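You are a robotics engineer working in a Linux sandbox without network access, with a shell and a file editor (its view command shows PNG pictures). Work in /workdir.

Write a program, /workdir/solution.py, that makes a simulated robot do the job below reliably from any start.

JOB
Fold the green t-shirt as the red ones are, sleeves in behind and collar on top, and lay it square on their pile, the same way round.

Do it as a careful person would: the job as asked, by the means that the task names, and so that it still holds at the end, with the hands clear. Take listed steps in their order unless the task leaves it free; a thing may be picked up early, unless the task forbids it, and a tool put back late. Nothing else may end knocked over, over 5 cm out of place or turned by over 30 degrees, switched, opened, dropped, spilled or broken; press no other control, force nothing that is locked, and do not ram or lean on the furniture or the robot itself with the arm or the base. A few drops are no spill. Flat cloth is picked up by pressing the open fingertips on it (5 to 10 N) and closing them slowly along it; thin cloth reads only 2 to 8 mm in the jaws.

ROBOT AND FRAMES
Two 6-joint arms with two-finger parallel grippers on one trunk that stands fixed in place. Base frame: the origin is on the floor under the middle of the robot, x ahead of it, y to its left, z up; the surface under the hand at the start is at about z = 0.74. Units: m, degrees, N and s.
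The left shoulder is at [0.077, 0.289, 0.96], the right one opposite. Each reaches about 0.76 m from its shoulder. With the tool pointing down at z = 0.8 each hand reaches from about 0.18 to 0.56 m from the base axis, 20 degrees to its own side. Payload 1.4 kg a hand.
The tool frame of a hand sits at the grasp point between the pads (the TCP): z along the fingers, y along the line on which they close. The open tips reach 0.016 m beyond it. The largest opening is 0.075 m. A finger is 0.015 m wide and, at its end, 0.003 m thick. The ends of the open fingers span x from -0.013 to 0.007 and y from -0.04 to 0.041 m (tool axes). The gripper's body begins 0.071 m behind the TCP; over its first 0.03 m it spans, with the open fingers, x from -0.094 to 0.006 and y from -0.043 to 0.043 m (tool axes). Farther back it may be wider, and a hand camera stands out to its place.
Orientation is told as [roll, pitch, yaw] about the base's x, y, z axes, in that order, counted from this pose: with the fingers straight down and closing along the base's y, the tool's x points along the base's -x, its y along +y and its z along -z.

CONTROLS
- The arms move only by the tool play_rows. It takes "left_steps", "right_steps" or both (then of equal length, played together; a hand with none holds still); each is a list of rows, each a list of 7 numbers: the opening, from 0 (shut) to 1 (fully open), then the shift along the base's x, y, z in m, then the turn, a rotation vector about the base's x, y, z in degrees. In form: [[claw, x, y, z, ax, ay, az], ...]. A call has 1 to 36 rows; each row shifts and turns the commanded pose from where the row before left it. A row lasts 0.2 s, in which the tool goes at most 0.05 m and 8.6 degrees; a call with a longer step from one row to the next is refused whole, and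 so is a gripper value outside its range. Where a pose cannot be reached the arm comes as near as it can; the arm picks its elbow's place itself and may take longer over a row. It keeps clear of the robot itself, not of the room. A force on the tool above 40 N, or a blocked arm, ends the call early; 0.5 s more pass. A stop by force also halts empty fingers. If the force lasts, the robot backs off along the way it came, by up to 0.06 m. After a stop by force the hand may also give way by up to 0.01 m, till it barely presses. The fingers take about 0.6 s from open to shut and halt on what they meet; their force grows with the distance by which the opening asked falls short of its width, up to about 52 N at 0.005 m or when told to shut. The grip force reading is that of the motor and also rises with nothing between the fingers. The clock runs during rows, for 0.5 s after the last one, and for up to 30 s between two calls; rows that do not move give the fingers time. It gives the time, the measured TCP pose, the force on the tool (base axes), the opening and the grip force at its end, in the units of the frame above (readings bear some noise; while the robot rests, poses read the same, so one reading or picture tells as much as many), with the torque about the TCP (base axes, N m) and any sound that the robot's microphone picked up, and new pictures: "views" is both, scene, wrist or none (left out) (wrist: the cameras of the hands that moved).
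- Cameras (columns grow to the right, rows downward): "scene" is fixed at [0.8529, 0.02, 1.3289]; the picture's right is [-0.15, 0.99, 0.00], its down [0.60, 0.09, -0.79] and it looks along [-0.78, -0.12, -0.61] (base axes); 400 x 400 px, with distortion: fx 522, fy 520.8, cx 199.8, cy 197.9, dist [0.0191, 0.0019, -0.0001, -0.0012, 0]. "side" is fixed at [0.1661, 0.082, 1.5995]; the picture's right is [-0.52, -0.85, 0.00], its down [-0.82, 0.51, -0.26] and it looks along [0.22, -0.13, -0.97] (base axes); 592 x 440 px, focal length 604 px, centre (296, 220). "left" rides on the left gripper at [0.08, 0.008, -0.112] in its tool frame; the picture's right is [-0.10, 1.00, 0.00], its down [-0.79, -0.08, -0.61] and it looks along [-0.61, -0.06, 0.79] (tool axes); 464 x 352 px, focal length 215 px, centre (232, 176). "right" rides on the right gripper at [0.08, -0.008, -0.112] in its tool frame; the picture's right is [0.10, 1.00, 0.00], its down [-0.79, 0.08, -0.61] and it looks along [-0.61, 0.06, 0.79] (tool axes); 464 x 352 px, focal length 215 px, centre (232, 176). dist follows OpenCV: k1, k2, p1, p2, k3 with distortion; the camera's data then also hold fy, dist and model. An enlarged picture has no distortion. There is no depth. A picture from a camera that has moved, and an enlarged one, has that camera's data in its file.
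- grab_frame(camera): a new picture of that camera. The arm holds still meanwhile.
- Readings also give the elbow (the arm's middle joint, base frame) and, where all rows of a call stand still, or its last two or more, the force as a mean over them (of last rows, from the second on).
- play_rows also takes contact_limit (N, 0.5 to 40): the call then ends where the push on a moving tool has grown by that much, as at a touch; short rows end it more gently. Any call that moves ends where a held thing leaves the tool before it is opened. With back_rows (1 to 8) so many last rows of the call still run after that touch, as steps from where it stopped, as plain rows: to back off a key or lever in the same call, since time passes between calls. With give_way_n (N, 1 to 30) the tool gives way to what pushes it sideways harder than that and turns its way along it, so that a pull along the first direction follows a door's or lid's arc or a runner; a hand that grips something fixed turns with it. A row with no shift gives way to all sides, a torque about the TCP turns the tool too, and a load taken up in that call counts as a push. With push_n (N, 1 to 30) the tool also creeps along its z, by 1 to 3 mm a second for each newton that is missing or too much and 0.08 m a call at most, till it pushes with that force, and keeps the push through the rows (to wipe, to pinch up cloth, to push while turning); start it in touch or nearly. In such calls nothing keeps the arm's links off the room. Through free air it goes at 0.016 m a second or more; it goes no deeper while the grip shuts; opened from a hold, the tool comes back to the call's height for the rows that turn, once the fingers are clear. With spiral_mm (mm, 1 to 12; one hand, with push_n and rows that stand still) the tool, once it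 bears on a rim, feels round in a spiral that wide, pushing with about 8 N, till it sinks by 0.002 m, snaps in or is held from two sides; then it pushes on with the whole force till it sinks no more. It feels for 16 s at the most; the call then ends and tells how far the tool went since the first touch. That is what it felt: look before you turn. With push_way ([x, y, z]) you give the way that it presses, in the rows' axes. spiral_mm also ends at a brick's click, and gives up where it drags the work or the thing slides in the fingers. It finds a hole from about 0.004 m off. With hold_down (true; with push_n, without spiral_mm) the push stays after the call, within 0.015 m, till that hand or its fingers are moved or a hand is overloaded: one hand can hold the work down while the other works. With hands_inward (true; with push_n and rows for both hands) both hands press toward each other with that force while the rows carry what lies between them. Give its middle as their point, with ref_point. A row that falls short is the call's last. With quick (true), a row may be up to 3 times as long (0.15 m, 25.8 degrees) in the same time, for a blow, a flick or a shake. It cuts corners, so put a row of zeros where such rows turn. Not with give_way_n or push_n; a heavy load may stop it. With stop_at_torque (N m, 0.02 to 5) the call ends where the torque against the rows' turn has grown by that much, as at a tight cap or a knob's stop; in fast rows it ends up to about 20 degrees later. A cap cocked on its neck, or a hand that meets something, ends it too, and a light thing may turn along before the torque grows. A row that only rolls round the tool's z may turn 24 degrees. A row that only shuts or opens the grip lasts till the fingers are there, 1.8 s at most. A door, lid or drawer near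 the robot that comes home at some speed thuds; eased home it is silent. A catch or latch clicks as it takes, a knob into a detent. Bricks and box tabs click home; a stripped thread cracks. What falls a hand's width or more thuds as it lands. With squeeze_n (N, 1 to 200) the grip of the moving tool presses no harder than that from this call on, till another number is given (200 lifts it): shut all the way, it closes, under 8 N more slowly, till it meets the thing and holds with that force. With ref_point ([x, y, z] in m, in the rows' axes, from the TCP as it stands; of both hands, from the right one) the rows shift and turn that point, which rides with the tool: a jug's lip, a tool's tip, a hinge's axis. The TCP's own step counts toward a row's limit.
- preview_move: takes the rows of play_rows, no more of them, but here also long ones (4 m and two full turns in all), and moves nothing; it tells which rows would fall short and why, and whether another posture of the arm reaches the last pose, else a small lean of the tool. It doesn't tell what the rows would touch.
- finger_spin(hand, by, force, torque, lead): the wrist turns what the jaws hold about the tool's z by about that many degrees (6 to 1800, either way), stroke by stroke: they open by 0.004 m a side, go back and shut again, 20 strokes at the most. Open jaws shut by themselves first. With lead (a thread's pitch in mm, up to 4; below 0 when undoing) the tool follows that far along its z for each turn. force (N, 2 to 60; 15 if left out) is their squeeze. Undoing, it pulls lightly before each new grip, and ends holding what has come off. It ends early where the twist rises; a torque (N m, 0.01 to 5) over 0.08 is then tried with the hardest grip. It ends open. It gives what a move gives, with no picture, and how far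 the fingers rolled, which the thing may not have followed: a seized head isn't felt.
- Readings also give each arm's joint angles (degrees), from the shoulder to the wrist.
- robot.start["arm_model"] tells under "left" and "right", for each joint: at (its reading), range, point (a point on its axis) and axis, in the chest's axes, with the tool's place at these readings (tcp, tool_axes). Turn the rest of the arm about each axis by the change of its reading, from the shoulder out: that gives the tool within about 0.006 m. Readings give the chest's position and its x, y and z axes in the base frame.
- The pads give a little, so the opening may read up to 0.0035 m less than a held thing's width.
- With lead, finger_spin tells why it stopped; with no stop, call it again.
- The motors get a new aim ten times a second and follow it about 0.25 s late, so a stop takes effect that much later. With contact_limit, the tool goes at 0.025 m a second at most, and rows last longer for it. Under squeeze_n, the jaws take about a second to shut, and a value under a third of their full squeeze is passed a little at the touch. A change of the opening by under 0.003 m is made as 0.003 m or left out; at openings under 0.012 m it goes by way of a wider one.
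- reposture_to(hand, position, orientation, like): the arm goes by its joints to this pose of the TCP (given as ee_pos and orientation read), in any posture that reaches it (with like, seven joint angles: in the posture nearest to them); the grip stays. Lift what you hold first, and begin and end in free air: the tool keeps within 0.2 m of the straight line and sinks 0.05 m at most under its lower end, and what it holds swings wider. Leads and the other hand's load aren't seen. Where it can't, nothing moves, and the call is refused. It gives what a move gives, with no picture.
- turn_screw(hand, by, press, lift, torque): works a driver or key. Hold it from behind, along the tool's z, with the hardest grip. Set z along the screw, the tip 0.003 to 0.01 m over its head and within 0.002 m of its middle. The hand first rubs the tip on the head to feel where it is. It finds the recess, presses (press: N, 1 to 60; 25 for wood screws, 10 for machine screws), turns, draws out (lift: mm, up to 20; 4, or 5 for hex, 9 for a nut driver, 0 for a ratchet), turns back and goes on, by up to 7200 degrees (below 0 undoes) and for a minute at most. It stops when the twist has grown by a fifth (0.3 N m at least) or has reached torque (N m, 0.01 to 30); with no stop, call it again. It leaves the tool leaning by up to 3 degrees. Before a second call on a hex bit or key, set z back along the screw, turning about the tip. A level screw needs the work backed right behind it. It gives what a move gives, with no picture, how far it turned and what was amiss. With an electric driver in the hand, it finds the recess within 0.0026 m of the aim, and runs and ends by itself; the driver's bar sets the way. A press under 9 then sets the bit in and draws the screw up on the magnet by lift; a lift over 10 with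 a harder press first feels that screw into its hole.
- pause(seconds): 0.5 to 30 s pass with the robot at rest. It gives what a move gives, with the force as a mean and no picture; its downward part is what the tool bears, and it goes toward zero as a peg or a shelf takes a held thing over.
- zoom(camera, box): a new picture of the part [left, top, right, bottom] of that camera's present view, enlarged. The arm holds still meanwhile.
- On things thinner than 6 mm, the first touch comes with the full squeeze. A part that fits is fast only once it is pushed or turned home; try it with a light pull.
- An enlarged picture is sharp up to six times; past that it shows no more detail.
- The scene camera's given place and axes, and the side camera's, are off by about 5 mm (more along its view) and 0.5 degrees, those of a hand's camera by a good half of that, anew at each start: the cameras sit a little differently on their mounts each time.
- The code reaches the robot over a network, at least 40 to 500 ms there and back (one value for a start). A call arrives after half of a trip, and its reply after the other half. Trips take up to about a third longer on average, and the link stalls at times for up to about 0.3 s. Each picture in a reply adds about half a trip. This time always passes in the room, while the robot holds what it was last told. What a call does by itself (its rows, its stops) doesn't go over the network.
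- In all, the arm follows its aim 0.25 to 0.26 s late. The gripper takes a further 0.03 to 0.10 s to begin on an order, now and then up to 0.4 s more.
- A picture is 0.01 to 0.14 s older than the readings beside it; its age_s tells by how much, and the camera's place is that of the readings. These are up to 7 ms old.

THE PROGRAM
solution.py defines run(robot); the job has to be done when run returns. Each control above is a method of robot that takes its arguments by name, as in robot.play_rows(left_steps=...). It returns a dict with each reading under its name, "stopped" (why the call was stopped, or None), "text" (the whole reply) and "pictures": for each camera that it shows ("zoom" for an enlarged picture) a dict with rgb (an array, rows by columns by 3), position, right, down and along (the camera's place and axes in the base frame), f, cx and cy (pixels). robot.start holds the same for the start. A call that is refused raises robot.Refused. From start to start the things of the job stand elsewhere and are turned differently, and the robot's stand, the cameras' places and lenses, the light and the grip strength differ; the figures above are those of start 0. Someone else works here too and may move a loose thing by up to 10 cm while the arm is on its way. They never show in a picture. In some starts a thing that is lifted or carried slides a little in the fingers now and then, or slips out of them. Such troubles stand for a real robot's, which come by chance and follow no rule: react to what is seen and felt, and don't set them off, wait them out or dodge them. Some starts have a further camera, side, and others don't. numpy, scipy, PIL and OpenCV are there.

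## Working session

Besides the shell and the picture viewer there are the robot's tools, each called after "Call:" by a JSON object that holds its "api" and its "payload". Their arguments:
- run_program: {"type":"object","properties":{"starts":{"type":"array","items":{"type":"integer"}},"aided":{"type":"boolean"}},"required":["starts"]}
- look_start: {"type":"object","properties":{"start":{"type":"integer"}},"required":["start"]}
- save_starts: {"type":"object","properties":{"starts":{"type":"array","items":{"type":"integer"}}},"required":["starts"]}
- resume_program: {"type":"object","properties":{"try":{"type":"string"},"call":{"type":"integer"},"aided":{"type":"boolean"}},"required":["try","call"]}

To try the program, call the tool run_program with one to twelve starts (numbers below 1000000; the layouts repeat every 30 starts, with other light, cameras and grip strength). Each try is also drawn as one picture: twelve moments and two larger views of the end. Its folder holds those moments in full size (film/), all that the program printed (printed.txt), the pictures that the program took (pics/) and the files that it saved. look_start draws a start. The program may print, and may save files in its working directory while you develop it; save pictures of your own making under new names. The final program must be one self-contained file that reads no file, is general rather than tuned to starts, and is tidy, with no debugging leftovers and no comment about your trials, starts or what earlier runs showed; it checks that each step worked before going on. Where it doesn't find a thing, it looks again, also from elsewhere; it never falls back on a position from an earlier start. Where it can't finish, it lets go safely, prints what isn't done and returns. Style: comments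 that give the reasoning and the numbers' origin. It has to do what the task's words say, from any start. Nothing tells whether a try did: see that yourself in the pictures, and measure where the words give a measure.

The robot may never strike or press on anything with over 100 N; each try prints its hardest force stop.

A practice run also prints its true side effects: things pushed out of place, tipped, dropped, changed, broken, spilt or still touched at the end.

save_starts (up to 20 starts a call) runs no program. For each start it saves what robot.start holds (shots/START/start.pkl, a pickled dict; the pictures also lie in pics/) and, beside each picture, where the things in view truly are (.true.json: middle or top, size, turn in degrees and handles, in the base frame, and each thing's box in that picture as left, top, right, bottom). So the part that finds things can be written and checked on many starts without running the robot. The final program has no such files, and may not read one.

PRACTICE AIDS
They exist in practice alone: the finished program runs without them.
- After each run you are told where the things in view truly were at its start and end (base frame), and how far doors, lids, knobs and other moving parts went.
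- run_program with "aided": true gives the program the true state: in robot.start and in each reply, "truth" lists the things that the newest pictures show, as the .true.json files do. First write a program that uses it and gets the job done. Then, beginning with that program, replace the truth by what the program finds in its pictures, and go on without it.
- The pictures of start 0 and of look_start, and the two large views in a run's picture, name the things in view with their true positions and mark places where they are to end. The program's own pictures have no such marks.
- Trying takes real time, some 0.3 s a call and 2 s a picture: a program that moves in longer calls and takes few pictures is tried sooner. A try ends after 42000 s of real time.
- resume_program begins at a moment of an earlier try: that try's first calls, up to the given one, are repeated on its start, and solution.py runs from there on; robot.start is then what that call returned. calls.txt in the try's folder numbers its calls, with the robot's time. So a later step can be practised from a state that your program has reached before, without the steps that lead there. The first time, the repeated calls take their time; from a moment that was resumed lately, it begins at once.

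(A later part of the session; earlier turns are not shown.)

```bash
cd /workdir; cat src/b_cal.py; cat src/c_rig.py
```

```text
# ---------------------------------------------------------------- pictures

class Grid:
    """A raster on the table, seen from above with the robot at the bottom."""

    def __init__(self, centre, half, step):
        self.corner, self.step = np.asarray(centre, float)[:2] + half, step
        rows, cols = np.round(2 * np.broadcast_to(half, 2) / step).astype(int)
        self.shape = (rows, cols)
        self.xy = self.to_xy(np.dstack(np.meshgrid(np.arange(cols), np.arange(rows)))).astype(np.float32)

    def to_xy(self, px):
        return self.corner - np.asarray(px, float)[..., ::-1] * self.step

    def to_px(self, xy):
        return ((self.corner - np.asarray(xy, float)[..., :2]) / self.step)[..., ::-1]

    def look_up(self, image, xy):
        px = np.round(self.to_px(xy)).astype(int)
        return image[px[..., 1].clip(0, self.shape[0] - 1), px[..., 0].clip(0, self.shape[1] - 1)]

    def fill(self, polygon):
        mask = np.zeros(self.shape, np.uint8)
        return cv2.fillPoly(mask, [np.round(self.to_px(polygon) * 8).astype(np.int32)], 1, shift=3)


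class View:
    """One picture with its camera. R and C (axes and place) are set by Calibration.place."""

    # Outline of the half open gripper in its own camera's picture, with some 8 px to spare.
    GRIPPER = np.array([[196, 140], [268, 140], [325, 225], [372, 255], [385, 352], [80, 352], [92, 255], [140, 225]])

    def __init__(self, camera, picture, q=None):
        self.camera, self.q, self.rgb = camera, q, picture["rgb"]
        self.K = np.array([[picture["f"], 0, picture["cx"] - 0.5],
                           [0, picture.get("fy", picture["f"]), picture["cy"] - 0.5], [0, 0, 1]])
        if "dist" in picture:
            self.rgb = cv2.undistort(self.rgb, self.K, np.array(picture["dist"], float))
        self.R = self.read_R = np.array([picture["right"], picture["down"], picture["along"]]).T
        self.C = self.read_C = np.array(picture["position"])
        self.free = np.full(self.rgb.shape[:2], 255, np.uint8)
        if q is not None:
            cv2.fillPoly(self.free, [self.GRIPPER], 0)

    def hide(self, centres, radii):
        """Leaves out the parts of the picture that balls cover."""
        u, v = np.meshgrid(*(np.arange(2, side, 4) for side in self.free.shape[::-1]))
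        rays = unit(np.dstack([u, v, np.ones_like(u)]) @ np.linalg.inv(self.K).T @ self.R.T)
        along = (rays @ (centres - self.C).T).clip(0)
        covered = (norm(centres - self.C)**2 - along**2 < (radii + 0.015)**2).any(2)
        self.free[cv2.resize(covered.astype(np.uint8), self.free.shape[::-1]) > 0] = 0

    def warp(self, image, grid, z=TABLE):
        """The image laid onto the level plane at height z."""
        x, y = grid.corner - self.C[:2]
        A = np.array([[0, -grid.step, x], [-grid.step, 0, y], [0, 0, z - self.C[2]]])
        return cv2.warpPerspective(image, self.K @ self.R.T @ A, grid.shape[::-1],
                                   flags=cv2.INTER_LINEAR | cv2.WARP_INVERSE_MAP)

    def slant(self, grid):
        """Tangent of the angle between each cell's line of sight and the vertical."""
        return np.hypot(grid.xy[..., 0] - self.C[0], grid.xy[..., 1] - self.C[1]) / (self.C[2] - TABLE)

    def sees(self, grid, slant, z=TABLE):
        ahead = (grid.xy - self.C[:2]) @ self.R[:2, 2] + (z - self.C[2]) * self.R[2, 2] > 0
        return ahead & (self.warp(self.free, grid, z) > 250) & (self.slant(grid) < slant)

    def rays(self, xy):
        """Directions to points on the table, in the camera's axes."""
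        return unit((np.c_[xy, np.full(len(xy), TABLE)] - self.C) @ self.R)

    def project(self, points):
        h = (np.asarray(points) - self.C) @ self.R @ self.K.T
        return h[..., :2] / h[..., 2:]


def chroma(rgb):
    """Log green/red and green/blue, which shade leaves alone, and log brightness."""
    r, g, b = np.moveaxis(np.log(cv2.GaussianBlur(rgb, (0, 0), 0.7).astype(np.float32) + 3), -1, 0)
    return g - r, g - b, g


# ---------------------------------------------------------------- calibration

class Calibration:
    """Where the hands and cameras truly are, from how the pictures fit together.

    The joints read some degrees off, which is a few centimetres at the table.
    The unknowns x are found by Gauss-Newton steps so that lines of sight to
    the same feature meet and the wood's grain lies on the table's plane.
    """

    # Expected spread of the unknowns (degrees, m), after the task's figures.
    # Each arm: six joint offsets, its camera's turn and shift, its own shift.
    ARM = [0.8, 1, 1, 2.5, 1.5, 3] + [0.35] * 3 + [0.002] * 3 + [0.006] * 3
    FIXED = [0.5] * 3 + [0.005] * 3
    SPREAD = np.array(ARM * 2 + FIXED * 2 + [0.4] * 4)
    FIRST = {"left": 0, "right": 15, "scene": 30, "side": 36}
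    SAG = 0.5                                   # degrees a joint gives at full stretch, to begin with
    HOME = np.array([30, 35, 85, 60, 90, 30])   # a posture in the middle of the work

    def __init__(self):
        self.x = np.zeros(len(self.SPREAD))

    def offset(self, hand, q):
        """What has to be added to the joints' readings."""
        first = self.FIRST[hand]
        return self.x[first:first + 6] + np.r_[0, self.SAG + self.x[42:], 0] * lever(hand, q)

    def shift(self, hand):
        """The arm's shift as a whole. The TCP reads nearly right in mid-work whatever
        the joints' offsets are, so the shift is expected to make up for them there."""
        first = self.FIRST[hand]
        drift = forward(hand, self.HOME + self.x[first:first + 6])[0] - forward(hand, self.HOME)[0]
        return self.x[first + 12:first + 15] - drift

    def place(self, view):
        first = self.FIRST[view.camera] + (0 if view.q is None else 6)
        turn = Rotation.from_rotvec(self.x[first:first + 3], degrees=True).as_matrix()
        move = self.x[first + 3:first + 6]
        if view.q is None:
            view.R, view.C = turn @ view.read_R, view.read_C + move
        else:
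            p0, R0 = forward(view.camera, view.q)
            p, R = forward(view.camera, view.q + self.offset(view.camera, view.q))
            view.R = R @ turn @ R0.T @ view.read_R
            view.C = p + self.shift(view.camera) + R @ (R0.T @ (view.read_C - p0) + move)
        return view

    def jacobian(self, view):
        """The camera's turn and shift for one spread of each unknown."""
        x, first = self.x.copy(), self.FIRST[view.camera]
        R, C = self.place(view).R, view.C
        J = np.zeros((6, len(x)))
        for k in range(first, first + 6) if view.q is None else [*range(first, first + 15), 42, 43, 44, 45]:
            self.x = x.copy()
            self.x[k] += 0.01 * self.SPREAD[k]
            D = self.place(view).R @ R.T
            J[:, k] = np.r_[D[2, 1], D[0, 2], D[1, 0], view.C - C] / 0.01
        self.x = x
        self.place(view)
        return J

    def fit(self, views):
        """Returns how many pairs of sight lines meet within 3 mm."""
        matches = match_features([self.place(view) for view in views])
        for step, slack in enumerate([0.01, 0.006, 0.004, 0.003, 0.002, 0.002] + [0.0015] * 4):
            J = np.array([self.jacobian(view) for view in views])
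            H, g, gaps = sight_line_terms(views, J, matches, slack)
            if step >= 7:   # the grain repeats every few cm, so it only helps from close by
                H, g = (a + b for a, b in zip((H, g), grain_terms(views, J)))
            self.x = self.x - np.linalg.solve(H + np.eye(len(g)), g + self.x / self.SPREAD) * self.SPREAD
        for view in views:
            self.place(view)
        return int((np.abs(gaps) < 0.003).sum())


def match_features(views):
    """Rows of (view, view, ray, ray) for features seen twice. They are described in
    the top view, where they keep their size and turn from picture to picture."""
    grid = Grid((0.45, 0), (0.55, 0.9), 0.002)
    sift = cv2.SIFT_create(contrastThreshold=0.006, edgeThreshold=12)
    found = []
    for index, view in enumerate(views):
        seen = cv2.erode(view.sees(grid, 1.5).astype(np.uint8), np.ones((15, 15)))
        x, y, w, h = cv2.boundingRect(seen)
        if min(w, h) < 30:
            continue
        grey = np.log(view.warp(view.rgb, grid)[y:y + h, x:x + w].mean(2, dtype=np.float32) + 8)
        grey = cv2.GaussianBlur(grey, (0, 0), 1) - cv2.blur(grey, (61, 61))
        grey = (grey * 150 + 128).clip(0, 255).astype(np.uint8)
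        upright = {key.pt: cv2.KeyPoint(*key.pt, key.size, 0, key.response, key.octave)
                   for key in sift.detect(grey, seen[y:y + h, x:x + w])}
        if len(upright) >= 5:
            keys, looks = sift.compute(grey, list(upright.values()))
            found.append((index, grid.to_xy(np.array([key.pt for key in keys]) + (x, y)), looks))
    rows = [np.zeros((0, 8))]
    for (i, a, looks_a), (j, b, looks_b) in itertools.combinations(found, 2):
        unlike = np.sqrt(np.abs((looks_a**2).sum(1)[:, None] + (looks_b**2).sum(1) - 2 * looks_a @ looks_b.T))
        unlike[norm(a[:, None] - b) > 0.08] = 600       # farther apart than the readings can err
        partner = unlike.argmin(1)
        best, second = np.partition(unlike, 1, axis=1)[:, :2].T
        good = (best < 0.78 * second) & (best < 230) & (unlike.argmin(0)[partner] == np.arange(len(a)))
        if good.sum() >= 4:
            rows.append(np.c_[np.tile([i, j], (good.sum(), 1)),
                              views[i].rays(a[good]), views[j].rays(b[partner[good]])])
    return np.concatenate(rows)


def sight_line_terms(views, J, matches, slack):
    """Normal equations for the gaps between matched sight lines (Cauchy weights)."""
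    R, C = np.array([v.R for v in views]), np.array([v.C for v in views])
    i, j = matches[:, :2].T.astype(int)
    a, b = np.einsum("nij,nj->ni", R[i], matches[:, 2:5]), np.einsum("nij,nj->ni", R[j], matches[:, 5:])
    sine, across, base = norm(np.cross(a, b)) + 1e-9, unit(np.cross(a, b)), C[j] - C[i]
    to_a = a * ((np.cross(base, b) * across).sum(1) / sine)[:, None]
    to_b = b * ((np.cross(base, a) * across).sum(1) / sine)[:, None]
    gaps = (base * across).sum(1)
    slopes = (np.einsum("ni,nik->nk", np.c_[np.cross(to_b, across), across], J[j])
              - np.einsum("ni,nik->nk", np.c_[np.cross(to_a, across), across], J[i]))
    on_table = np.abs(C[i, 2] + to_a[:, 2] - TABLE - 0.03) < 0.07 + 5 * slack
    weight = (sine > 0.08) * on_table / (1 + (gaps / slack)**2) / 0.003**2
    return slopes.T @ (slopes * weight[:, None]), slopes.T @ (weight * gaps), gaps


def grain_terms(views, J):
    """Normal equations for how each view's wood grain differs from the mean of all."""
    grid = Grid((0.5, 0), (0.5, 0.9), 0.004)
    xy = grid.xy[::2, ::2].reshape(-1, 2)
    count, mean, samples = np.full((len(xy), 1), 1e-9), np.zeros((len(xy), 3)), []
    for view, J_view in zip(views, J):
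        wood = view.sees(grid, 1.3) & (view.warp(colours(view)[..., 2], grid) > 0.98)
        cells = np.flatnonzero(cv2.erode(wood.astype(np.uint8), np.ones((13, 13)))[::2, ::2])
        if len(cells) < 100:
            continue
        grain = view.warp(np.log(view.rgb[..., 2] + np.float32(3)), grid)    # blue shows the grain best
        grain = cv2.GaussianBlur(grain, (0, 0), 1.3) - cv2.GaussianBlur(grain, (0, 0), 3.5)
        grain = np.dstack([grain, *np.gradient(grain, -grid.step)])[::2, ::2].reshape(-1, 3)[cells]
        grain /= grain[:, 0].std()
        samples.append((view, J_view, cells, grain[:, 0]))
        count[cells] += 1
        mean[cells] += grain
    mean /= count
    slopes, mean_slopes = [], np.zeros((len(xy), J.shape[2]))
    for view, J_view, cells, _ in samples:
        sight, rise = np.c_[xy[cells], np.full(len(cells), TABLE)] - view.C, mean[cells, 1:]
        normal = np.c_[rise, -(rise * sight[:, :2]).sum(1) / sight[:, 2]]
        slopes.append(-np.c_[np.cross(sight, normal), normal] @ J_view)
        mean_slopes[cells] += slopes[-1] / count[cells]
    H, g = np.zeros((J.shape[2],) * 2), np.zeros(J.shape[2])
    for (_, _, cells, value), slope in zip(samples, slopes):
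        miss, slope = value - mean[cells, 0], slope - mean_slopes[cells]
        weight = 0.3 / (1 + (miss / 0.5)**2)    # low, as neighbouring cells err together
        H += slope.T @ (slope * weight[:, None])
        g += slope.T @ (weight * miss)
    return H, g


# ---------------------------------------------------------------- moving

# The platform that bears the arms: its front, top and half width, and how far each ball
# of `body` must keep from it. These are the bounds at which preview_move objects.
PLATFORM = np.array([0.175, 0.93, 0.45])
PLATFORM_MARGINS = np.array([0.025, 0, 0, 0.072, 0, 0, 0, 0, 0.016, 0.072, 0.05, 0.05, 0.05, 0])
WRIST_TURN = 105    # the last joint's range, less what its offset may take
CLEAR = 0.02        # the gap between the arms below which the robot may refuse to go on
PARKED = np.array([-5, -5, 95, 80, 90, 0], float)      # high, drawn in, before its own shoulder


def stance(yaw, lean):
    """Tool axes for fingers closing across `yaw`, their tips swung toward `lean` by its length in degrees."""
    return Rotation.from_rotvec([lean[1], -lean[0], 0], degrees=True).as_matrix() @ rz(yaw) @ DOWN


class Rig:
    """The robot with its calibration. Postures (q) are joint readings;
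    poses are the true place of the fingertips and the tool's true axes."""

    def __init__(self, robot):
        self.robot, self.reply = robot, robot.start
        self.calibration = Calibration()
        self.shift = {hand: np.zeros(3) for hand in HANDS}
        self.aim = {hand: self.posture(hand) for hand in HANDS}     # what the motors were last told
        self.doubt = 0                                              # how far off that may be
        self.grip = {hand: float(self.width(hand) > 0.02) for hand in HANDS}
        self.mounts = {hand: self.mount(hand, robot.start["pictures"][hand]) for hand in HANDS}
        self.walls = []     # pairs of a point on the wall and its normal into the room
        self.block = None   # the pile's Box and the height of its top

    def posture(self, hand):
        return np.delete(self.reply[hand + "_joint angles"], 2)

    def width(self, hand):
        return self.reply[hand + "_gripper_width"]

    def holds(self, hand):
        """Shut fingers read 0 with nothing between them, and 1 mm or more with a single hem."""
        return self.grip[hand] == 0 and self.width(hand) > 0.0006

    def pose(self, hand, q=None):
        q = self.posture(hand) if q is None else q
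        p, R = forward(hand, q + self.calibration.offset(hand, q))
        return p + R @ TIP + self.shift[hand], R

    def tip(self, hand, q=None):
        return self.pose(hand, q)[0]

    def allowed(self, hand, q):
        """Inside the joints' ranges, short of the straight elbow (where small steps
        swing the joints), off the robot's own platform, the table and the pile, and 3 cm off the walls."""
        if (q < LOW + 2.5).any() or (q > HIGH - 2.5).any() or q[2] < 33:
            return False
        centres, radii = body(hand, q)
        beyond = (np.c_[centres[:, 0], centres[:, 2], np.abs(centres[:, 1])] - PLATFORM)[:len(PLATFORM_MARGINS)]
        beyond[8, 1] += 0.06    # the camera is let closer to the platform's top
        if (norm(beyond.clip(0)) + beyond.max(1).clip(None, 0) < PLATFORM_MARGINS).any():
            return False
        if (centres[3:, 2] - radii[3:]).min() < min(TABLE, centres[0, 2]):
            return False
        if self.block and ((self.block[0].depth(centres) > -radii) & (centres[:, 2] - radii < self.block[1]))[3:].any():
            return False
        return all(((centres[:, :2] - point) @ normal - radii).min() > 0.03 for point, normal in self.walls)

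    def solve(self, hand, p, R):
        """The posture for a true pose, or None."""
        q = inverse(hand, p - R @ TIP - self.shift[hand], R)
        if q is None:
            return None
        q = q - self.calibration.offset(hand, q)
        return q if self.allowed(hand, q) else None

    def least_tilt(self, hand, p, axes, least, most):
        """The least tilt for which `axes(tilt)` can be had at p, with its posture."""
        step = 8
        for tilt in np.r_[np.arange(least, most, step), most]:
            q = self.solve(hand, p, axes(tilt))
            if q is not None:
                while tilt > least and step > 1:
                    step /= 2
                    less = self.solve(hand, p, axes(tilt - step))
                    tilt, q = (tilt, q) if less is None else (tilt - step, less)
                return tilt, q
        return None, None

    def reach(self, hand, p, yaw, lean=(0, 0)):
        """A posture for carrying, or None. `yaw` and `lean` are kept as far as the arm allows:
        far off the tips have to swing outward, and close to the robot inward."""
        q = self.solve(hand, p, stance(yaw, lean))
        if q is not None:
            return q
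        out = heading(p - SHOULDER[hand])
        yaw = out + np.clip(yaw - out, -WRIST_TURN, WRIST_TURN)
        for share, most in itertools.product((1, 0.6, 0) if any(lean) else (0,), (110, -30)):
            swing = way(out) * np.sign(most)
            q = self.least_tilt(hand, p, lambda tilt: stance(yaw, np.multiply(lean, share) + tilt * swing), 0, abs(most))[1]
            if q is not None:
                return q
        return None

    def calibrate(self, views):
        count = self.calibration.fit(views)
        self.shift = {hand: self.calibration.shift(hand) for hand in HANDS}
        return count

    def mount(self, hand, picture):
        """Where a picture puts the camera, in the axes of the hand as it was last read."""
        p, R = forward(hand, self.posture(hand))
        return R.T @ (picture["position"] - p)

    def view(self, camera):
        """A picture is older than the place given with it, so it only counts once the hand has come to rest."""
        for _ in range(4):
            picture = self.robot.grab_frame(camera=camera)["pictures"][camera]
            if camera not in HANDS or norm(self.mount(camera, picture) - self.mounts[camera]) < 0.003:
                break
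            trace("moving", camera, self.mount(camera, picture) - self.mounts[camera])
            self.reply = self.robot.pause(seconds=0.5)
        view = self.calibration.place(View(camera, picture, self.posture(camera) if camera in HANDS else None))
        for hand in set(HANDS) - {camera}:
            view.hide(*body(hand, self.posture(hand)))
        return view

    def rows(self, hand, postures, grips):
        poses = [forward(hand, q) for q in (self.aim[hand], *postures)]
        return [[float(grip), *(p1 - p0).tolist(), *Rotation.from_matrix(R1 @ R0.T).as_rotvec(degrees=True).tolist()]
                for (p0, R0), (p1, R1), grip in zip(poses, poses[1:], grips)]

    def play(self, postures, grips=None):
        """Plays one row for each posture (hand -> list). Rows are steps, so one that falls short
        leaves the aim that much in doubt; past 12 mm in all, going on could end in a blow.
        A hand that has lost its cloth goes on; one that has met something does not."""
        count, first = len(next(iter(postures.values()))), 0
        grips = {hand: np.broadcast_to((grips or {}).get(hand, self.grip[hand]), count) for hand in postures}
        while first < count:
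            last = min(first + 36, count)
            steps = {hand + "_steps": self.rows(hand, postures[hand][first:last], grips[hand][first:last]) for hand in postures}
            rows = np.vstack(list(steps.values()))
            length = max(norm(rows[:, 1:4]).max() / 0.0495, norm(rows[:, 4:]).max() / 8.5)
            if length > 3:
                raise Trouble("a step is too long")
            self.reply = self.robot.play_rows(quick=bool(length > 1), **steps)
            text, stopped = self.reply["text"], self.reply["stopped"]
            cut = re.search(r"(?:out of reach|stopped).*?row (\d+)", text)
            first = first + max(1, int(cut[1])) if cut else last
            self.doubt += sum(float(short) + 0.002 for short in re.findall(r"short by ([\d.]+) m", text))
            for hand in postures:
                self.aim[hand] = self.posture(hand) if stopped else postures[hand][first - 1]
                self.grip[hand] = float(grips[hand][first - 1])
            if re.search("force|blocked", str(stopped)) or self.doubt > 0.012:
                raise Trouble("an arm was held up on its way")

    def reset(self, postures):
        """Sends the arms to postures outright and not in steps, so that their aim is known again."""
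        for hand, q in postures.items():
            p, R = forward(hand, q)
            self.reply = self.robot.reposture_to(hand=hand, position=p.tolist(), like=np.insert(q, 2, 0).tolist(),
                                                 orientation=Rotation.from_matrix(R @ DOWN).as_euler("xyz", degrees=True).tolist())
            self.aim[hand] = self.posture(hand) if self.reply["stopped"] else q
            trace("reset", hand, self.posture(hand) - q)
        self.doubt = 0

    def shove(self, rises, grip=None):
        """Moves hands (hand -> m) straight up or down, from wherever they are."""
        count = max(3, math.ceil(max(map(abs, rises.values())) / 0.02))
        self.grip.update({} if grip is None else dict.fromkeys(rises, grip))
        self.reply = self.robot.play_rows(**{hand + "_steps": [[self.grip[hand], 0, 0, float(rise) / count, 0, 0, 0]] * count
                                             for hand, rise in rises.items()})

    def lag(self, hand):
        """How far the fingertips are from where they were told to be."""
        return self.tip(hand, self.aim[hand]) - self.tip(hand)

    def spaced(self, routes, speed):
        """Routes (hand -> equally many postures) cut into rows at about `speed` m/s.
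        The joints go straight from posture to posture, so they stay in their ranges."""
        if any(q is None for route in routes.values() for q in route):
            raise Trouble("a place on the way is out of reach")
        routes = {hand: np.array([self.aim[hand], *route]) for hand, route in routes.items()}
        knots = np.arange(len(next(iter(routes.values()))))
        fine = np.linspace(0, knots[-1], 4 * knots[-1] + 1)
        rows = np.full(len(fine) - 1, 1e-4)
        for hand, route in routes.items():
            poses = [forward(hand, q) for q in np.array([np.interp(fine, knots, joint) for joint in route.T]).T]
            tips = np.array([p + R @ TIP for p, R in poses]) + self.shift[hand]
            shift, sinks = norm(np.diff(tips, axis=0)), -np.diff(tips[:, 2])
            # The last centimetres above the table go slowly, since a touch at over 3 cm/s is a knock.
            rows = np.maximum(rows, sinks / (0.2 * (0.03 + 3 * (tips[1:, 2] - TABLE - 0.005).clip(0))))
            turns = Rotation.from_matrix([R for _, R in poses])
            turn = np.degrees((turns[1:] * turns[:-1].inv()).magnitude())
            rows = np.maximum(rows, np.maximum(shift / (0.2 * speed), turn / min(20, max(8, 45 * speed))))
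        clock = np.r_[0, np.cumsum(rows)]
        stops = np.interp(np.linspace(0, clock[-1], math.ceil(clock[-1]) + 1)[1:], clock, fine)
        return {hand: list(np.array([np.interp(stops, knots, joint) for joint in route.T]).T)
                for hand, route in routes.items()}

    def move(self, routes, speed=0.24, grips=None, rest=0):
        self.play({hand: path + path[-1:] * rest for hand, path in self.spaced(routes, speed).items()}, grips)

    def keep_apart(self, routes, start=None):
        """Whether the arms keep clear of each other along the routes."""
        count = len(next(iter(routes.values())))
        start = dict(self.aim, **(start or {}))
        left, right = (np.array([start[hand], *routes.get(hand, [start[hand]] * count)]) for hand in HANDS)
        least = min(CLEAR, gap(start))
        for k in range(count):
            parts = math.ceil(np.abs(np.r_[left[k + 1] - left[k], right[k + 1] - right[k]]).max() / 12)
            for share in np.linspace(0, 1, parts + 1)[1:]:
                if gap({"left": left[k] + share * (left[k + 1] - left[k]),
                        "right": right[k] + share * (right[k + 1] - right[k])}) < least - 1e-6:
                    return False
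        return True

    def travel(self, goals, grips=None, rest=0):
        """Takes empty hands to postures: straight, one after the other, or by way of parking."""
        if self.doubt and not any(self.holds(hand) for hand in HANDS):
            self.reset(dict(self.aim))
        goals = dict(self.aim, **goals)
        ways = {}
        for hand, goal in goals.items():
            here, halfway = self.aim[hand], [(self.aim[hand] + goal) / 2]
            ways[hand] = [halfway + [goal], [goal, goal], [here, goal]] + [[PARKED, goal]] * (not self.holds(hand))
        for picks in sorted(itertools.product(*(range(len(ways[hand])) for hand in HANDS)), key=sum):
            routes = {hand: ways[hand][pick] for hand, pick in zip(HANDS, picks)}
            routes = {hand: route for hand, route in routes.items() if np.abs(np.array(route) - self.aim[hand]).max() > 0}
            if not routes:
                return
            if self.keep_apart(routes):
                return self.move(routes, 0.45, grips, rest)
        raise Trouble("the arms are in each other's way")
```

```bash
cd /workdir; cat src/d_see.py; cat src/d_shirt.py
```

```text
# ---------------------------------------------------------------- seeing

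def disc(radius):
    return cv2.getStructuringElement(cv2.MORPH_ELLIPSE, (2 * round(radius) + 1,) * 2)


def colours(view):
    """Green cloth, red cloth, wood and white print. The bounds lie midway between the
    log green/red of red cloth (-0.9), of wood (-0.25) and of green cloth (0.4)."""
    green_red, green_blue, light = chroma(view.rgb)
    green = (green_red > 0.05) & (green_blue > 0.16)
    red = (green_red < -0.58) & (green_blue < 0.25)
    wood = (green_red > -0.55) & (green_red <= 0.05) & (green_blue > 0.24) & (light > 3.6)
    white = (green_red > -0.3) & (green_blue < 0.16) & (light > 4.6)
    return np.dstack([green, red, wood, white]).astype(np.float32)


def patch(mask, grid, gap):
    """The largest piece of a mask, with gaps and holes (the print) closed."""
    mask = cv2.morphologyEx(mask.astype(np.uint8), cv2.MORPH_OPEN, disc(1))
    mask = cv2.morphologyEx(mask, cv2.MORPH_CLOSE, disc(gap / 2 / grid.step))
    contours, _ = cv2.findContours(mask, cv2.RETR_EXTERNAL, cv2.CHAIN_APPROX_NONE)
    if not contours:
        return mask > 0, np.zeros((0, 2))
    contour = max(contours, key=cv2.contourArea)
    return cv2.fillPoly(np.zeros_like(mask), [contour], 1) > 0, grid.to_xy(contour[:, 0])


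def even_outline(outline, step=0.005):
    """An outline smoothed and in even steps, with its outward normals."""
    closed = np.vstack([outline, outline[:1]])
    along = np.r_[0, np.cumsum(norm(np.diff(closed, axis=0)))]
    stops = np.arange(0, along[-1], step)
    points = gaussian_filter1d(np.c_[[np.interp(stops, along, x) for x in closed.T]].T, 0.8, axis=0, mode="wrap")
    normals = turned(unit(np.roll(points, -2, 0) - np.roll(points, 2, 0)), 90)
    return points, normals * np.sign(((points - points.mean(0)) * normals).sum())


class TopView:
    """Several pictures laid onto one level plane. Steep and near ones count most, as they
    misplace raised cloth least. Colours that are none of the known ones don't count."""

    def __init__(self, views, grid, z=TABLE + 0.003, slant=1.7):
        self.grid, self.z = grid, z
        votes, total = np.zeros(grid.shape + (4,), np.float32), np.zeros(grid.shape, np.float32)
        for view in views:
            weight = view.sees(grid, slant, z) / ((0.2 + view.slant(grid)**2) * (view.C[2] - z))**2
            votes += view.warp(colours(view), grid, z) * weight[..., None]
            total += weight
        known = votes[..., :3].sum(2)
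        self.seen = total > 0
        self.green, self.red, self.wood = np.moveaxis(votes[..., :3] > 0.5 * known[..., None] + 1e-6, -1, 0)
        self.white = votes[..., 3] > 0.5 * total + 1e-6
        rim = cv2.dilate(self.green.astype(np.uint8), disc(0.012 / grid.step)) > 0
        self.shirt, self.outline = patch(self.green | self.white & rim, grid, 0.008)
        self.area = self.shirt.sum() * grid.step**2
        self.printed = (cv2.erode(self.shirt.astype(np.uint8), disc(0.012 / grid.step)) > 0) & (self.white | self.wood)
        self.rim, self.normals = even_outline(self.outline) if self.area > 0.001 else np.zeros((2, 0, 2))

    def unseen(self):
        """Points just outside the shirt's outline that no picture shows."""
        beyond = self.rim + 0.012 * self.normals
        return beyond[~self.grid.look_up(self.seen, beyond)]

    def inward(self, tip):
        """The direction from a point of the outline into the cloth, and how much of the
        ground round that point is cloth: a half at an edge, a quarter at a corner."""
        cloth = self.grid.xy[self.shirt]
        near = cloth[norm(cloth - tip) < 0.045]
        return unit(near.mean(0) - tip), len(near) * self.grid.step**2 / (math.pi * 0.045**2)

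    def drift(self, view, xy):
        """How far from here a close view shows the cloth round xy, and what share
        of that neighbourhood still differs once this shift is allowed for."""
        near, wide = Grid(xy, 0.07, 0.002), Grid(xy, 0.11, 0.002)
        green, red, wood, _ = np.moveaxis(view.warp(colours(view), near, self.z), -1, 0)
        heed = view.sees(near, 2, self.z) * np.exp(-(norm(near.xy - xy) / 0.045)**2)
        heed = heed / (heed.sum() + 1)
        expected = cv2.GaussianBlur(self.grid.look_up(self.shirt, wide.xy).astype(np.float32), (0, 0), 1)
        differs = (heed * green).sum() + cv2.matchTemplate(expected, np.float32(heed * (red + wood - green)), cv2.TM_CCORR)
        shifts = Grid((0, 0), 0.04, 0.002).to_xy(np.dstack(np.meshgrid(np.arange(41), np.arange(41)))) * -1
        best = np.unravel_index((differs + 0.8 * norm(shifts)).argmin(), differs.shape)
        return shifts[best], differs[best]


class Box:
    """A rectangle on the table; `size` is along `yaw` and across it."""

    def __init__(self, centre, yaw, size):
        self.centre, self.yaw, self.size = np.asarray(centre, float), yaw, np.asarray(size, float)

    def local(self, xy):
        return turned(np.asarray(xy)[..., :2] - self.centre, -self.yaw)

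    def world(self, uv):
        return turned(uv, self.yaw) + self.centre

    def depth(self, xy):
        """How far inside the points lie; below 0 outside."""
        return (self.size / 2 - np.abs(self.local(xy))).min(-1)

    def corners(self):
        return self.world(np.array([[1, 1], [1, -1], [-1, -1], [-1, 1]]) * self.size / 2)


def best_run(values):
    """First and last-plus-one index of the stretch with the greatest sum, and that sum."""
    total = np.r_[0, np.cumsum(values)]
    gain = total - np.minimum.accumulate(total)
    end = int(gain.argmax())
    return int(total[:end + 1].argmin()), end, gain[end]


def find_table(views):
    """The rectangle on which nearly all views agree to see wood or cloth. The floor has
    a like colour, but lies lower, so that the views disagree about it."""
    grid = Grid((0.5, 0), 1.1, 0.008)
    votes, total = np.zeros(grid.shape, np.float32), np.zeros(grid.shape, np.float32)
    for view in views:
        seen = view.sees(grid, 3)
        votes += view.warp(colours(view)[..., :3].sum(2), grid) * seen
        total += seen
    score = cv2.morphologyEx(votes / (total + 0.01), cv2.MORPH_CLOSE, disc(3)) - 0.85
    middle, found = (np.array(grid.shape) - 1) / 2, []
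    for yaw in range(-45, 45):
        upright = cv2.warpAffine(score, cv2.getRotationMatrix2D(middle, -yaw, 1), grid.shape, borderValue=-1)
        left, right, _ = best_run(np.maximum(upright, -0.03).sum(0))
        for _ in range(2):
            top, bottom, _ = best_run(upright[:, left:right].sum(1))
            left, right, gain = best_run(upright[top:bottom].sum(0))
        centre = (middle - np.array([top + bottom - 1, left + right - 1]) / 2) * grid.step
        found.append((gain, yaw, centre, np.array([bottom - top, right - left]) * grid.step))
    _, yaw, centre, size = max(found, key=lambda fit: fit[0])
    return Box(grid.to_xy(middle) + turned(centre, yaw), yaw, size)


def find_pile(views, grid, z):
    """The red pile as a Box whose yaw points to the collars, or None."""
    top = TopView(views, grid, z, 2.5)
    mask, outline = patch(top.red, grid, 0.03)
    if mask.sum() * grid.step**2 < 0.02:
        return None
    _, size, angle = cv2.minAreaRect(outline.astype(np.float32))
    pile = Box(outline.mean(0), angle + 90 * (size[1] > size[0]), (0, 0))
    # The outermost hundredth on each side is left out, as rounded corners and fringes lie there.
    low, high = np.percentile(pile.local(grid.xy[mask]), [1, 99], axis=0)
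    pile = Box(pile.world((low + high) / 2), pile.yaw, (high - low) / 0.98)
    # The print is on the chest, below the collar, and runs on round the fold.
    printed = pile.local(grid.xy[(pile.depth(grid.xy) > 0.012) & mask & ~top.red])
    if len(printed) and printed[:, 0].mean() > 0:
        pile.yaw += 180
    pile.yaw = wrap(pile.yaw)
    return pile


# ---------------------------------------------------------------- the shirt's shape
# The flat shirt, as measured in top views: u runs from the hem to the collar, v to the side.

HEM_CORNER = np.array([0, 0.152])
ARMPIT = np.array([0.252, 0.155])
CUFF = np.array([0.25, 0.198])
SLEEVE_TIP = np.array([0.335, 0.236])
SHOULDER_SEAM = np.array([0.392, 0.13])
COLLAR_TIP = np.array([0.428, 0.048])
NECK = np.array([0.412, 0])
PRINT = np.array([0.25, 0])
HALF_OUTLINE = [("hem", np.zeros(2)), ("side", HEM_CORNER), ("sleeve", ARMPIT), ("sleeve", CUFF), ("sleeve", SLEEVE_TIP),
                ("shoulder", SHOULDER_SEAM), ("neck", COLLAR_TIP), (None, NECK)]
FLAT = np.array([p for _, p in HALF_OUTLINE] + [p * [1, -1] for _, p in HALF_OUTLINE[-2:0:-1]])


def flat_rim():
    """Points 1 cm apart round the flat shirt, their outward normals and what they belong to."""
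    points, normals, parts = [], [], []
    for side in (1, -1):
        for (part, a), (_, b) in zip(HALF_OUTLINE, HALF_OUTLINE[1:]):
            count = round(norm(b - a) / 0.01)
            points += [(a + (b - a) * (k + 0.5) / count) * [1, side] for k in range(count)]
            normals += [turned(unit(b - a), 90) * [1, side]] * count
            parts += [part + "+-"[side < 0]] * count
    return np.array(points), np.array(normals), np.array(parts)


RIM, RIM_NORMALS, RIM_PARTS = flat_rim()


class Lie(Box):
    """A way in which the flat shirt may lie, fitted to as much of an outline as it explains.
    With `about`, a place on the shirt, only the rim near that place counts."""

    def __init__(self, centre, yaw, top, about=None):
        super().__init__(centre, yaw, (0, 0))
        self.top = top
        heed = np.ones(len(RIM)) if about is None else np.exp(-(norm(RIM - about) / 0.13)**2)
        for slack in (0.028, 0.021, 0.017, 0.014, 0.014, 0.014):
            rim, out = self.world(RIM), turned(RIM_NORMALS, self.yaw)
            apart = norm(rim[:, None] - top.rim) + 0.04 * (1 - out @ top.normals.T)
            self.fits = np.exp(-(apart.min(1) / slack)**2)
            pivot = heed @ rim / heed.sum()
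            slopes = np.c_[out, (turned(rim - pivot, 90) * out).sum(1)]
            misses = ((top.rim[apart.argmin(1)] - rim) * out).sum(1)
            step = np.linalg.solve(slopes.T @ (slopes * (heed * self.fits)[:, None]) + np.diag([0.3, 0.3, 0.01]),
                                   slopes.T @ (misses * heed * self.fits))
            self.centre = pivot + step[:2] + turned(self.centre - pivot, math.degrees(step[2]))
            self.yaw = wrap(self.yaw + math.degrees(step[2]))
        self.share = heed @ self.fits / heed.sum()
        # The length of rim that is found, less a charge for cloth outside the shirt's shape.
        beyond = (top.shirt & (top.grid.fill(self.world(FLAT)) == 0)).sum() * top.grid.step**2
        self.merit = 0.01 * self.fits.sum() - 12 * beyond

    def near(self, place):
        """The fit round one place. A pleat across the chest brings the two ends up to 9 cm closer."""
        slides = np.array([0, 0.03, 0.06, 0.09]) * np.sign(PRINT[0] - place[0])
        return max((Lie(self.world([slide, 0]), self.yaw, self.top, place) for slide in slides), key=lambda fit: fit.share)

    def shows(self, *parts):
        """How much of these parts' rim is found in the outline, from 0 to 1."""
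        return self.fits[np.isin(RIM_PARTS, parts)].mean()

    def corner(self, place, outward, within):
        """The outline's outermost point near a corner of the shirt, or None."""
        rim = self.local(self.top.rim)
        near = np.flatnonzero(norm(rim - place) < within)
        return self.top.rim[near[(rim[near] @ outward).argmax()]] if len(near) else None

    def hem_corner(self, side):
        return self.corner(HEM_CORNER * [1, side], [-1, 0.6 * side], 0.09)

    def sleeve_tip(self, side):
        return self.corner(SLEEVE_TIP * [1, side], [0.5, side], 0.1)

    def print_shows(self):
        """The area of print on the chest."""
        return (np.abs(self.local(self.top.grid.xy[self.top.printed]) - PRINT) < 0.11).all(1).sum() * self.top.grid.step**2


def find_lies(top):
    """The likely ways in which the shirt lies, best first. Each pair of a rim point and an
    outline point that face the same way votes for a place; the best are then refined."""
    points, normals = top.rim, top.normals
    corner, found = points.mean(0) - 0.6, []
    for yaw in range(0, 360, 6):
        i, j = np.nonzero(turned(RIM_NORMALS, yaw) @ normals.T > 0.94)
        cells = ((points[j] - turned(RIM[i], yaw) - corner) / 0.008).astype(int).clip(0, 149)
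        votes = np.bincount(cells[:, 0] * 150 + cells[:, 1], minlength=150**2).reshape(150, 150)
        votes = cv2.GaussianBlur(votes.astype(np.float32), (0, 0), 1)
        found.append((votes.max(), corner + 0.008 * (np.array(divmod(votes.argmax(), 150)) + 0.5), yaw))
    peaks = [fit for k, fit in enumerate(found) if fit[0] >= max(found[k - 1][0], found[(k + 1) % 60][0])]
    lies = [Lie(centre, yaw, top) for _, centre, yaw in sorted(peaks, key=lambda fit: -fit[0])[:10]]
    return sorted(lies, key=lambda lie: -lie.merit)
```

```bash
cd /workdir; cat src/e_work.py
```

```text
# ---------------------------------------------------------------- the work place

# Postures for the first look round: high, low and far, with the wrist turned
# each way, so that every joint's offset shows. They keep within 0.47 m of the
# robot's middle, since walls aren't known yet, and the hands 0.25 m apart.
LOOK_ROUND = np.array([
    [22, 10, 89, 79, 90, 6], [18, 24, 80, 70, 90, 30], [4, 10, 70, 85, 70, 100], [4, 30, 60, 86, 90, 110],
    [-10, 25, 70, 80, 65, 90], [-22, 8, 88, 82, 90, 35], [0, -11, 91, 80, 90, 0], [8, 40, 56, 60, 90, 0],
    [15, 22, 94, 60, 100, -35], [20, 10, 70, 85, 110, -70], [10, 20, 65, 85, 120, -90], [10, 30, 60, 86, 90, -110],
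    [-15, 23, 76, 72, 90, -40], [20, 5, 88, 84, 90, 20]], float)
PRESS = 7           # N on the cloth, the middle of what the task names
HOVER = 0.08        # the fingertips travel this high, clear of a heap
OPENING = 0.4       # 30 mm, which gathers a small fold and not a bunch
UPRIGHT = (0, 0)
PILE_TOP = TABLE + 0.042


class Outlooks:
    """The postures from which a hand can look at the table, to choose from."""

    def __init__(self, rig, hand, sample):
        self.rig, self.hand, shapes = rig, hand, []
        for out, z in itertools.product((0.2, 0.28, 0.36, 0.44, 0.52), (0.92, 0.99, 1.06, 1.13)):
            q = rig.reach(hand, at(SHOULDER[hand] + [out, 0, 0], z), 0)
            wrists = [(90, 0), (90, 45), (90, -45), (90, 90), (90, -90), (65, 90), (115, -90), (45, 90), (135, -90)]
            shapes += [np.r_[0, q[1:4], wrist] for wrist in wrists if q is not None]
        p0, R0 = forward(hand, sample.q)
        poses = [forward(hand, q) for q in shapes]
        C = np.array([p + R @ R0.T @ (sample.C - p0) for p, R in poses]) - SHOULDER[hand]
        R = np.array([R @ R0.T @ sample.R for _, R in poses])
        swings = np.arange(-70, 71, 10)
        self.q = np.vstack([np.add(shapes, [swing, 0, 0, 0, 0, 0]) for swing in swings])
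        self.C = np.vstack([C @ rz(-SIDE[hand] * swing).T for swing in swings]) + SHOULDER[hand]
        self.R = np.vstack([rz(-SIDE[hand] * swing) @ R for swing in swings])
        self.K = sample.K
        self.free = cv2.erode(cv2.fillPoly(np.ones_like(sample.free), [View.GRIPPER], 0), disc(14), borderValue=0)

    def best(self, xy, have, other):
        """The posture that adds most to how well the points are seen, and how well that is."""
        sight = np.c_[xy, np.full(len(xy), TABLE)] - self.C[:, None]
        h = sight @ self.R @ self.K.T
        u, v = np.moveaxis((h[..., :2] / np.maximum(h[..., 2:], 0.01)).astype(int), -1, 0)
        well = self.free[v.clip(0, len(self.free) - 1), u.clip(0, self.free.shape[1] - 1)] * (h[..., 2] > 0)
        well = np.maximum(have, well * (0.5 + 0.5 / (1 + 2 * (sight[..., :2]**2).sum(2) / sight[..., 2]**2)))
        travel = np.abs(self.q - self.rig.aim[self.hand]).max(1)
        for k in np.argsort(travel / 3000 - well.mean(1)):
            if self.rig.allowed(self.hand, self.q[k]) and gap({self.hand: self.q[k], OTHER[self.hand]: other}) > 0.1:
                return self.q[k], well[k]
        raise Trouble("no place to look from")


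class Bench:
    """The robot at its table: looking, pinching and carrying."""

    def __init__(self, robot):
        self.rig = rig = Rig(robot)
        rig.reset(dict.fromkeys(HANDS, LOOK_ROUND[0]))
        views = []
        for q in LOOK_ROUND:
            rig.move({hand: [q] for hand in HANDS}, 0.45, dict.fromkeys(HANDS, OPENING), rest=1)
            views += [rig.view(hand) for hand in HANDS]
        count = rig.calibrate(views + [rig.view(name) for name in ("scene", "side") if name in robot.start["pictures"]])
        self.table = find_table(views)
        self.pile = find_pile(views, Grid((0.5, 0), (0.6, 1), 0.004), TABLE + 0.03)
        rig.block = self.pile, PILE_TOP
        # A wall may stand at any side of the table but those which the robot reaches over.
        for k in range(4):
            normal = way(self.table.yaw + 90 * k)
            point = self.table.centre - normal * self.table.size[k % 2] / 2
            if min((SHOULDER[hand][:2] - point) @ normal for hand in HANDS) > 0.2:
                rig.walls.append((point, normal))
        self.outlooks = {hand: Outlooks(rig, hand, next(v for v in views if v.camera == hand)) for hand in HANDS}
        corners = self.table.corners()
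        low, high = np.maximum(corners.min(0) - 0.1, (-0.1, -0.95)), np.minimum(corners.max(0) + 0.1, (0.95, 0.8))
        self.grid = Grid((low + high) / 2, (high - low) / 2, 0.003)
        self.top = TopView(views, self.grid, slant=1)
        trace("room", count, rig.shift, vars(self.table), vars(self.pile), views=views, x=rig.calibration.x, table=self.table, pile=self.pile)
        self.touch_table(HANDS)

    def touch_table(self, hands):
        """Pictures leave the fingertips' height some millimetres in doubt; a touch settles it."""
        rig, spots = self.rig, {}
        xy = self.grid.xy[::8, ::8].reshape(-1, 2).astype(float)
        room = np.minimum(self.table.depth(xy), -self.pile.depth(xy))
        room = np.minimum(room, norm(xy - self.top.outline.mean(0)) - 0.17)
        for hand in hands:
            merit = np.minimum(room, 0.12) - 0.3 * norm(xy - SHOULDER[hand][:2] - [0.33, -0.08 * SIDE[hand]])
            for k in np.argsort(-merit)[:40:4]:
                found = self.plan({hand: Grip(xy[k], heading(xy[k] - SHOULDER[hand][:2]), 30)}, {hand: [(at(xy[k], TABLE + HOVER), 0, UPRIGHT)]})
                if found and room[k] > 0.03:
                    spots.update(found)
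                    break
        if len(spots) == 2 and gap({hand: spot.above(0) for hand, spot in spots.items()}) < 0.06:
            for hand in hands:
                self.touch_table([hand])
        elif spots:
            rig.travel({**self.idle(), **{hand: spot.above(HOVER) for hand, spot in spots.items()}})
            rig.move({hand: [spot.above(0.025)] for hand, spot in spots.items()})
            rig.move({hand: [spot.above(-0.018)] for hand, spot in spots.items()}, 0.025, rest=1)
            for hand, spot in spots.items():
                miss = rig.tip(hand)[2] - rig.tip(hand, spot.above(0))[2]
                trace("touch", hand, spot.xy, spot.tilt, miss)
                rig.shift[hand][2] -= np.clip(miss, -0.015, 0.015)
            rig.move({hand: [spot.above(HOVER)] for hand, spot in spots.items()}, 0.35)

    def views_of(self, xy, hands):
        """Pictures from where the points xy are seen best."""
        rig, views, well = self.rig, [], np.zeros(len(xy))
        for _ in range(3):
            postures = dict(rig.aim, **{hand: PARKED for hand in hands})
            for hand in sorted(hands, key=lambda hand: norm(xy.mean(0) - SHOULDER[hand][:2])):
                postures[hand], well = self.outlooks[hand].best(xy, well, postures[OTHER[hand]])
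            rig.travel({hand: postures[hand] for hand in hands}, dict.fromkeys(hands, OPENING), rest=1)
            views += [rig.view(hand) for hand in hands]
            if (well > 0).mean() > 0.95:
                break
        return views

    def look(self, xy, hands=HANDS, z=TABLE + 0.003, tag="look"):
        """A top view of the shirt, which is expected about the points xy."""
        views = self.views_of(xy, hands)
        top = TopView(views, self.grid, z)
        if len(hands) == 2 and len(top.unseen()) > 4:
            views += self.views_of(np.vstack([top.unseen()[::3], top.rim[::12]]), hands)
            top = TopView(views, self.grid, z)
        trace(tag, len(views), round(top.area, 4), views=views, outline=top.outline, z=z, tips={h: self.rig.tip(h) for h in HANDS})
        self.top = top
        return top

    def spots(self, hand, grip):
        """The ways in which a hand can stand for a grip, best first. The tilt is across the
        closing line, so that both tips lie on the cloth; beyond 40 degrees the camera would too."""
        out, found = heading(grip.xy - SHOULDER[hand][:2]), []
        for turn, half in itertools.product(np.linspace(-grip.stray, grip.stray, 2 * math.ceil(grip.stray / 15) + 1), (-180, 0, 180)):
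            yaw = out + wrap(grip.yaw + turn - out, 180) + half
            if abs(yaw - out) > grip.wrist or grip.tilt and abs(wrap(yaw - grip.yaw)) > 90:
                continue
            tilt, _ = self.rig.least_tilt(hand, at(grip.xy, grip.z + 0.02), lambda tilt: stance(yaw, tilt * way(yaw)), grip.tilt, 40)
            if tilt is not None:
                spot = Spot(self.rig, hand, grip, yaw, tilt + 2 * (tilt > grip.tilt), abs(turn) + tilt)
                found += [spot] * spot.possible()
        return sorted(found, key=lambda spot: spot.cost)

    def route(self, spot, stations):
        """Postures for stations, each a point, a turn since the pinch and a lean."""
        return [self.rig.reach(spot.hand, point, spot.yaw + turn, lean) for point, turn, lean in stations]

    def idle(self):
        """Where each arm waits while the other works: swung aside, unless it holds something."""
        rig = self.rig
        return {hand: rig.aim[hand] if rig.holds(hand) else
                next((q for q in (PARKED - [swing, 0, 0, 0, 0, 0] for swing in (35, 20)) if rig.allowed(hand, q)), PARKED) for hand in HANDS}

    def plan(self, grips, stations):
        """Spots for the grips from which the hands can go through their stations, or None."""
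        options = []
        for hand, grip in grips.items():
            if self.table.depth(grip.xy) < 0.012:
                return None
            options.append([])
            for spot in self.spots(hand, grip)[:8]:
                route = self.route(spot, stations[hand])
                if any(q is None for q in route):
                    break
                point, turn, _ = stations[hand][-1]
                twist = max(0, abs(spot.yaw + turn - heading(point - SHOULDER[hand])) - WRIST_TURN)
                options[-1].append((spot.cost + grip.strict * twist, spot, [spot.above(HOVER), spot.above(0), *route]))
        for choice in sorted(itertools.product(*options), key=lambda choice: sum(cost for cost, _, _ in choice))[:30]:
            routes = {spot.hand: route for _, spot, route in choice}
            over = {**self.idle(), **{hand: route[0] for hand, route in routes.items()}}
            if gap(over) > CLEAR and self.rig.keep_apart(routes, over):
                return {spot.hand: spot for _, spot, _ in choice}
        return None

    def hover(self, spots):
        """Goes over the spots and moves them to where the hands' own cameras now show the cloth."""
        rig = self.rig
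        rig.travel({**self.idle(), **{hand: spot.above(HOVER) for hand, spot in spots.items()}},
                   {hand: spot.grip.opening for hand, spot in spots.items()}, rest=1)
        views = {hand: rig.view(hand) for hand in spots}
        drifts = {hand: self.top.drift(views[hand], spot.xy) for hand, spot in spots.items()}
        trace("hover", drifts, {h: rig.lag(h) for h in spots}, views=list(views.values()), marks=[s.xy for s in spots.values()], outline=self.top.outline)
        for hand, (shift, differs) in drifts.items():
            # In free air the arms end within 6 mm of their aim; far more would make the way down a blow.
            if norm(rig.lag(hand)) > 0.016:
                raise Trouble("a hand doesn't get over the cloth")
            # From so close by, the edges of a thick fold seem up to 15 mm out of place.
            thick = self.top.z > TABLE + 0.01
            if norm(shift) > 0.025 + 0.01 * thick or differs > 0.12 + 0.08 * thick:
                raise Miss("the cloth isn't where it was seen")
            if not thick:
                spots[hand] = spots[hand].moved(shift)

    def pinch(self, spots):
        """Presses the open fingertips on the cloth and closes them slowly along it."""
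        rig, rows = self.rig, {}
        self.hover(spots)
        for hand, spot in spots.items():
            # The last steps are short, since a touch at more than 3 cm/s is a knock.
            rows[hand] = [spot.above(height) for height in (0.05, 0.028, 0.015, 0.007, 0.002, -0.002)]
            push = strain(hand, rows[hand][-1], [0, 0, -PRESS])
            rows[hand] += [rows[hand][-1] + share * push for share in [0.2, 0.5, *np.linspace(0.75, 1.1, 7)]]
        closing = np.r_[[1] * 9, 0.75, 0.5, 0.25, 0, 0, 0]
        rig.play(rows, {hand: closing * spot.grip.opening for hand, spot in spots.items()})
        trace("pinched", {h: (rig.tip(h), s.xy, round(s.yaw), float(s.tilt), float(rig.width(h))) for h, s in spots.items()})
        if any(rig.width(hand) < spot.grip.least for hand, spot in spots.items()):
            rig.play({hand: [spot.above(height) for height in (0, 0, 0.002, 0.006, 0.02, 0.05, HOVER)] for hand, spot in spots.items()},
                     {hand: spot.grip.opening for hand, spot in spots.items()})
            raise Miss("the fingers missed the cloth")

    def carry(self, spots, stations, speed):
        self.rig.move({hand: self.route(spot, stations[hand]) for hand, spot in spots.items()}, speed)

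    def let_go(self, spots, stations, away=(0, 0)):
        """Opens at the last station, then draws the fingers off by `away` and up."""
        rows = {}
        for hand, spot in spots.items():
            point, turn, lean = stations[hand][-1]
            steps = ((0, 0.001), (0, 0.002), (0.15, 0.004), (0.6, 0.012), (1, 0.035), (1, 0.07), (1, 0.11))
            rows[hand] = [self.rig.aim[hand]]
            for share, rise in steps:
                # The drawing off is given up where it would take the hand out of its room.
                fits = [q for q in self.route(spot, [(point + at(np.multiply(away, share * k), rise), turn, lean) for k in (1, 0)])
                        if q is not None and np.abs(q - rows[hand][-1]).max() < 22]
                rows[hand].append(fits[0] if fits else rows[hand][-1])
        self.rig.play({hand: route[1:] for hand, route in rows.items()}, {hand: spot.grip.opening for hand, spot in spots.items()})

    def stand_back(self):
        """Sets down whatever is held and parks both arms, however they were left."""
        rig = self.rig
        drops = {hand: TABLE + 0.09 - rig.tip(hand)[2] for hand in HANDS if rig.holds(hand) and rig.tip(hand)[2] > TABLE + 0.1}
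        if drops:
            rig.shove(drops)
        rig.shove(dict.fromkeys(HANDS, 0.005), 0.6)
        rig.shove({hand: max(0, TABLE + 0.16 - rig.tip(hand)[2]) for hand in HANDS})
        for hand in sorted(HANDS, key=lambda hand: -rig.tip(hand)[2]):
            rig.reset({hand: PARKED})


class Grip:
    """A place to pinch, with the fingers closing across `yaw` or up to `stray` off that.
    `strict` says how bad it is if the wrist can't turn all the way with the cloth."""

    def __init__(self, xy, yaw, stray=90, z=TABLE, opening=OPENING, strict=0.5, tilt=0, least=0.001):
        self.xy, self.yaw, self.stray, self.z, self.opening, self.strict, self.tilt = xy, yaw, stray, z, opening, strict, tilt
        self.least = least
        self.wrist = 180 if tilt else WRIST_TURN + 5


class Spot:
    """A grip with the hand's stance over it."""

    def __init__(self, rig, hand, grip, yaw, tilt, cost):
        self.rig, self.hand, self.grip, self.xy, self.yaw, self.tilt, self.cost = rig, hand, grip, grip.xy, yaw, tilt, cost

    def above(self, height):
        """The posture with the tips' lower corner (10 mm off their middle) so high above the point."""
        p = at(self.xy, self.grip.z + height + 0.01 * math.sin(math.radians(self.tilt)))
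        most = self.tilt if height <= 0.02 else self.tilt + 12
        return self.rig.least_tilt(self.hand, p, lambda tilt: stance(self.yaw, tilt * way(self.yaw)), self.tilt, most)[1]

    def possible(self):
        return all(self.above(height) is not None for height in (0, -0.02, 0.02, 0.028, 0.05, HOVER))

    def moved(self, shift):
        """This spot shifted, as far as the arm can follow."""
        for share, more in itertools.product((1, 0.5), (0, 5)):
            spot = Spot(self.rig, self.hand, self.grip, self.yaw, self.tilt + more, self.cost)
            spot.xy = self.xy + share * shift
            if spot.possible():
                return spot
        return self
```

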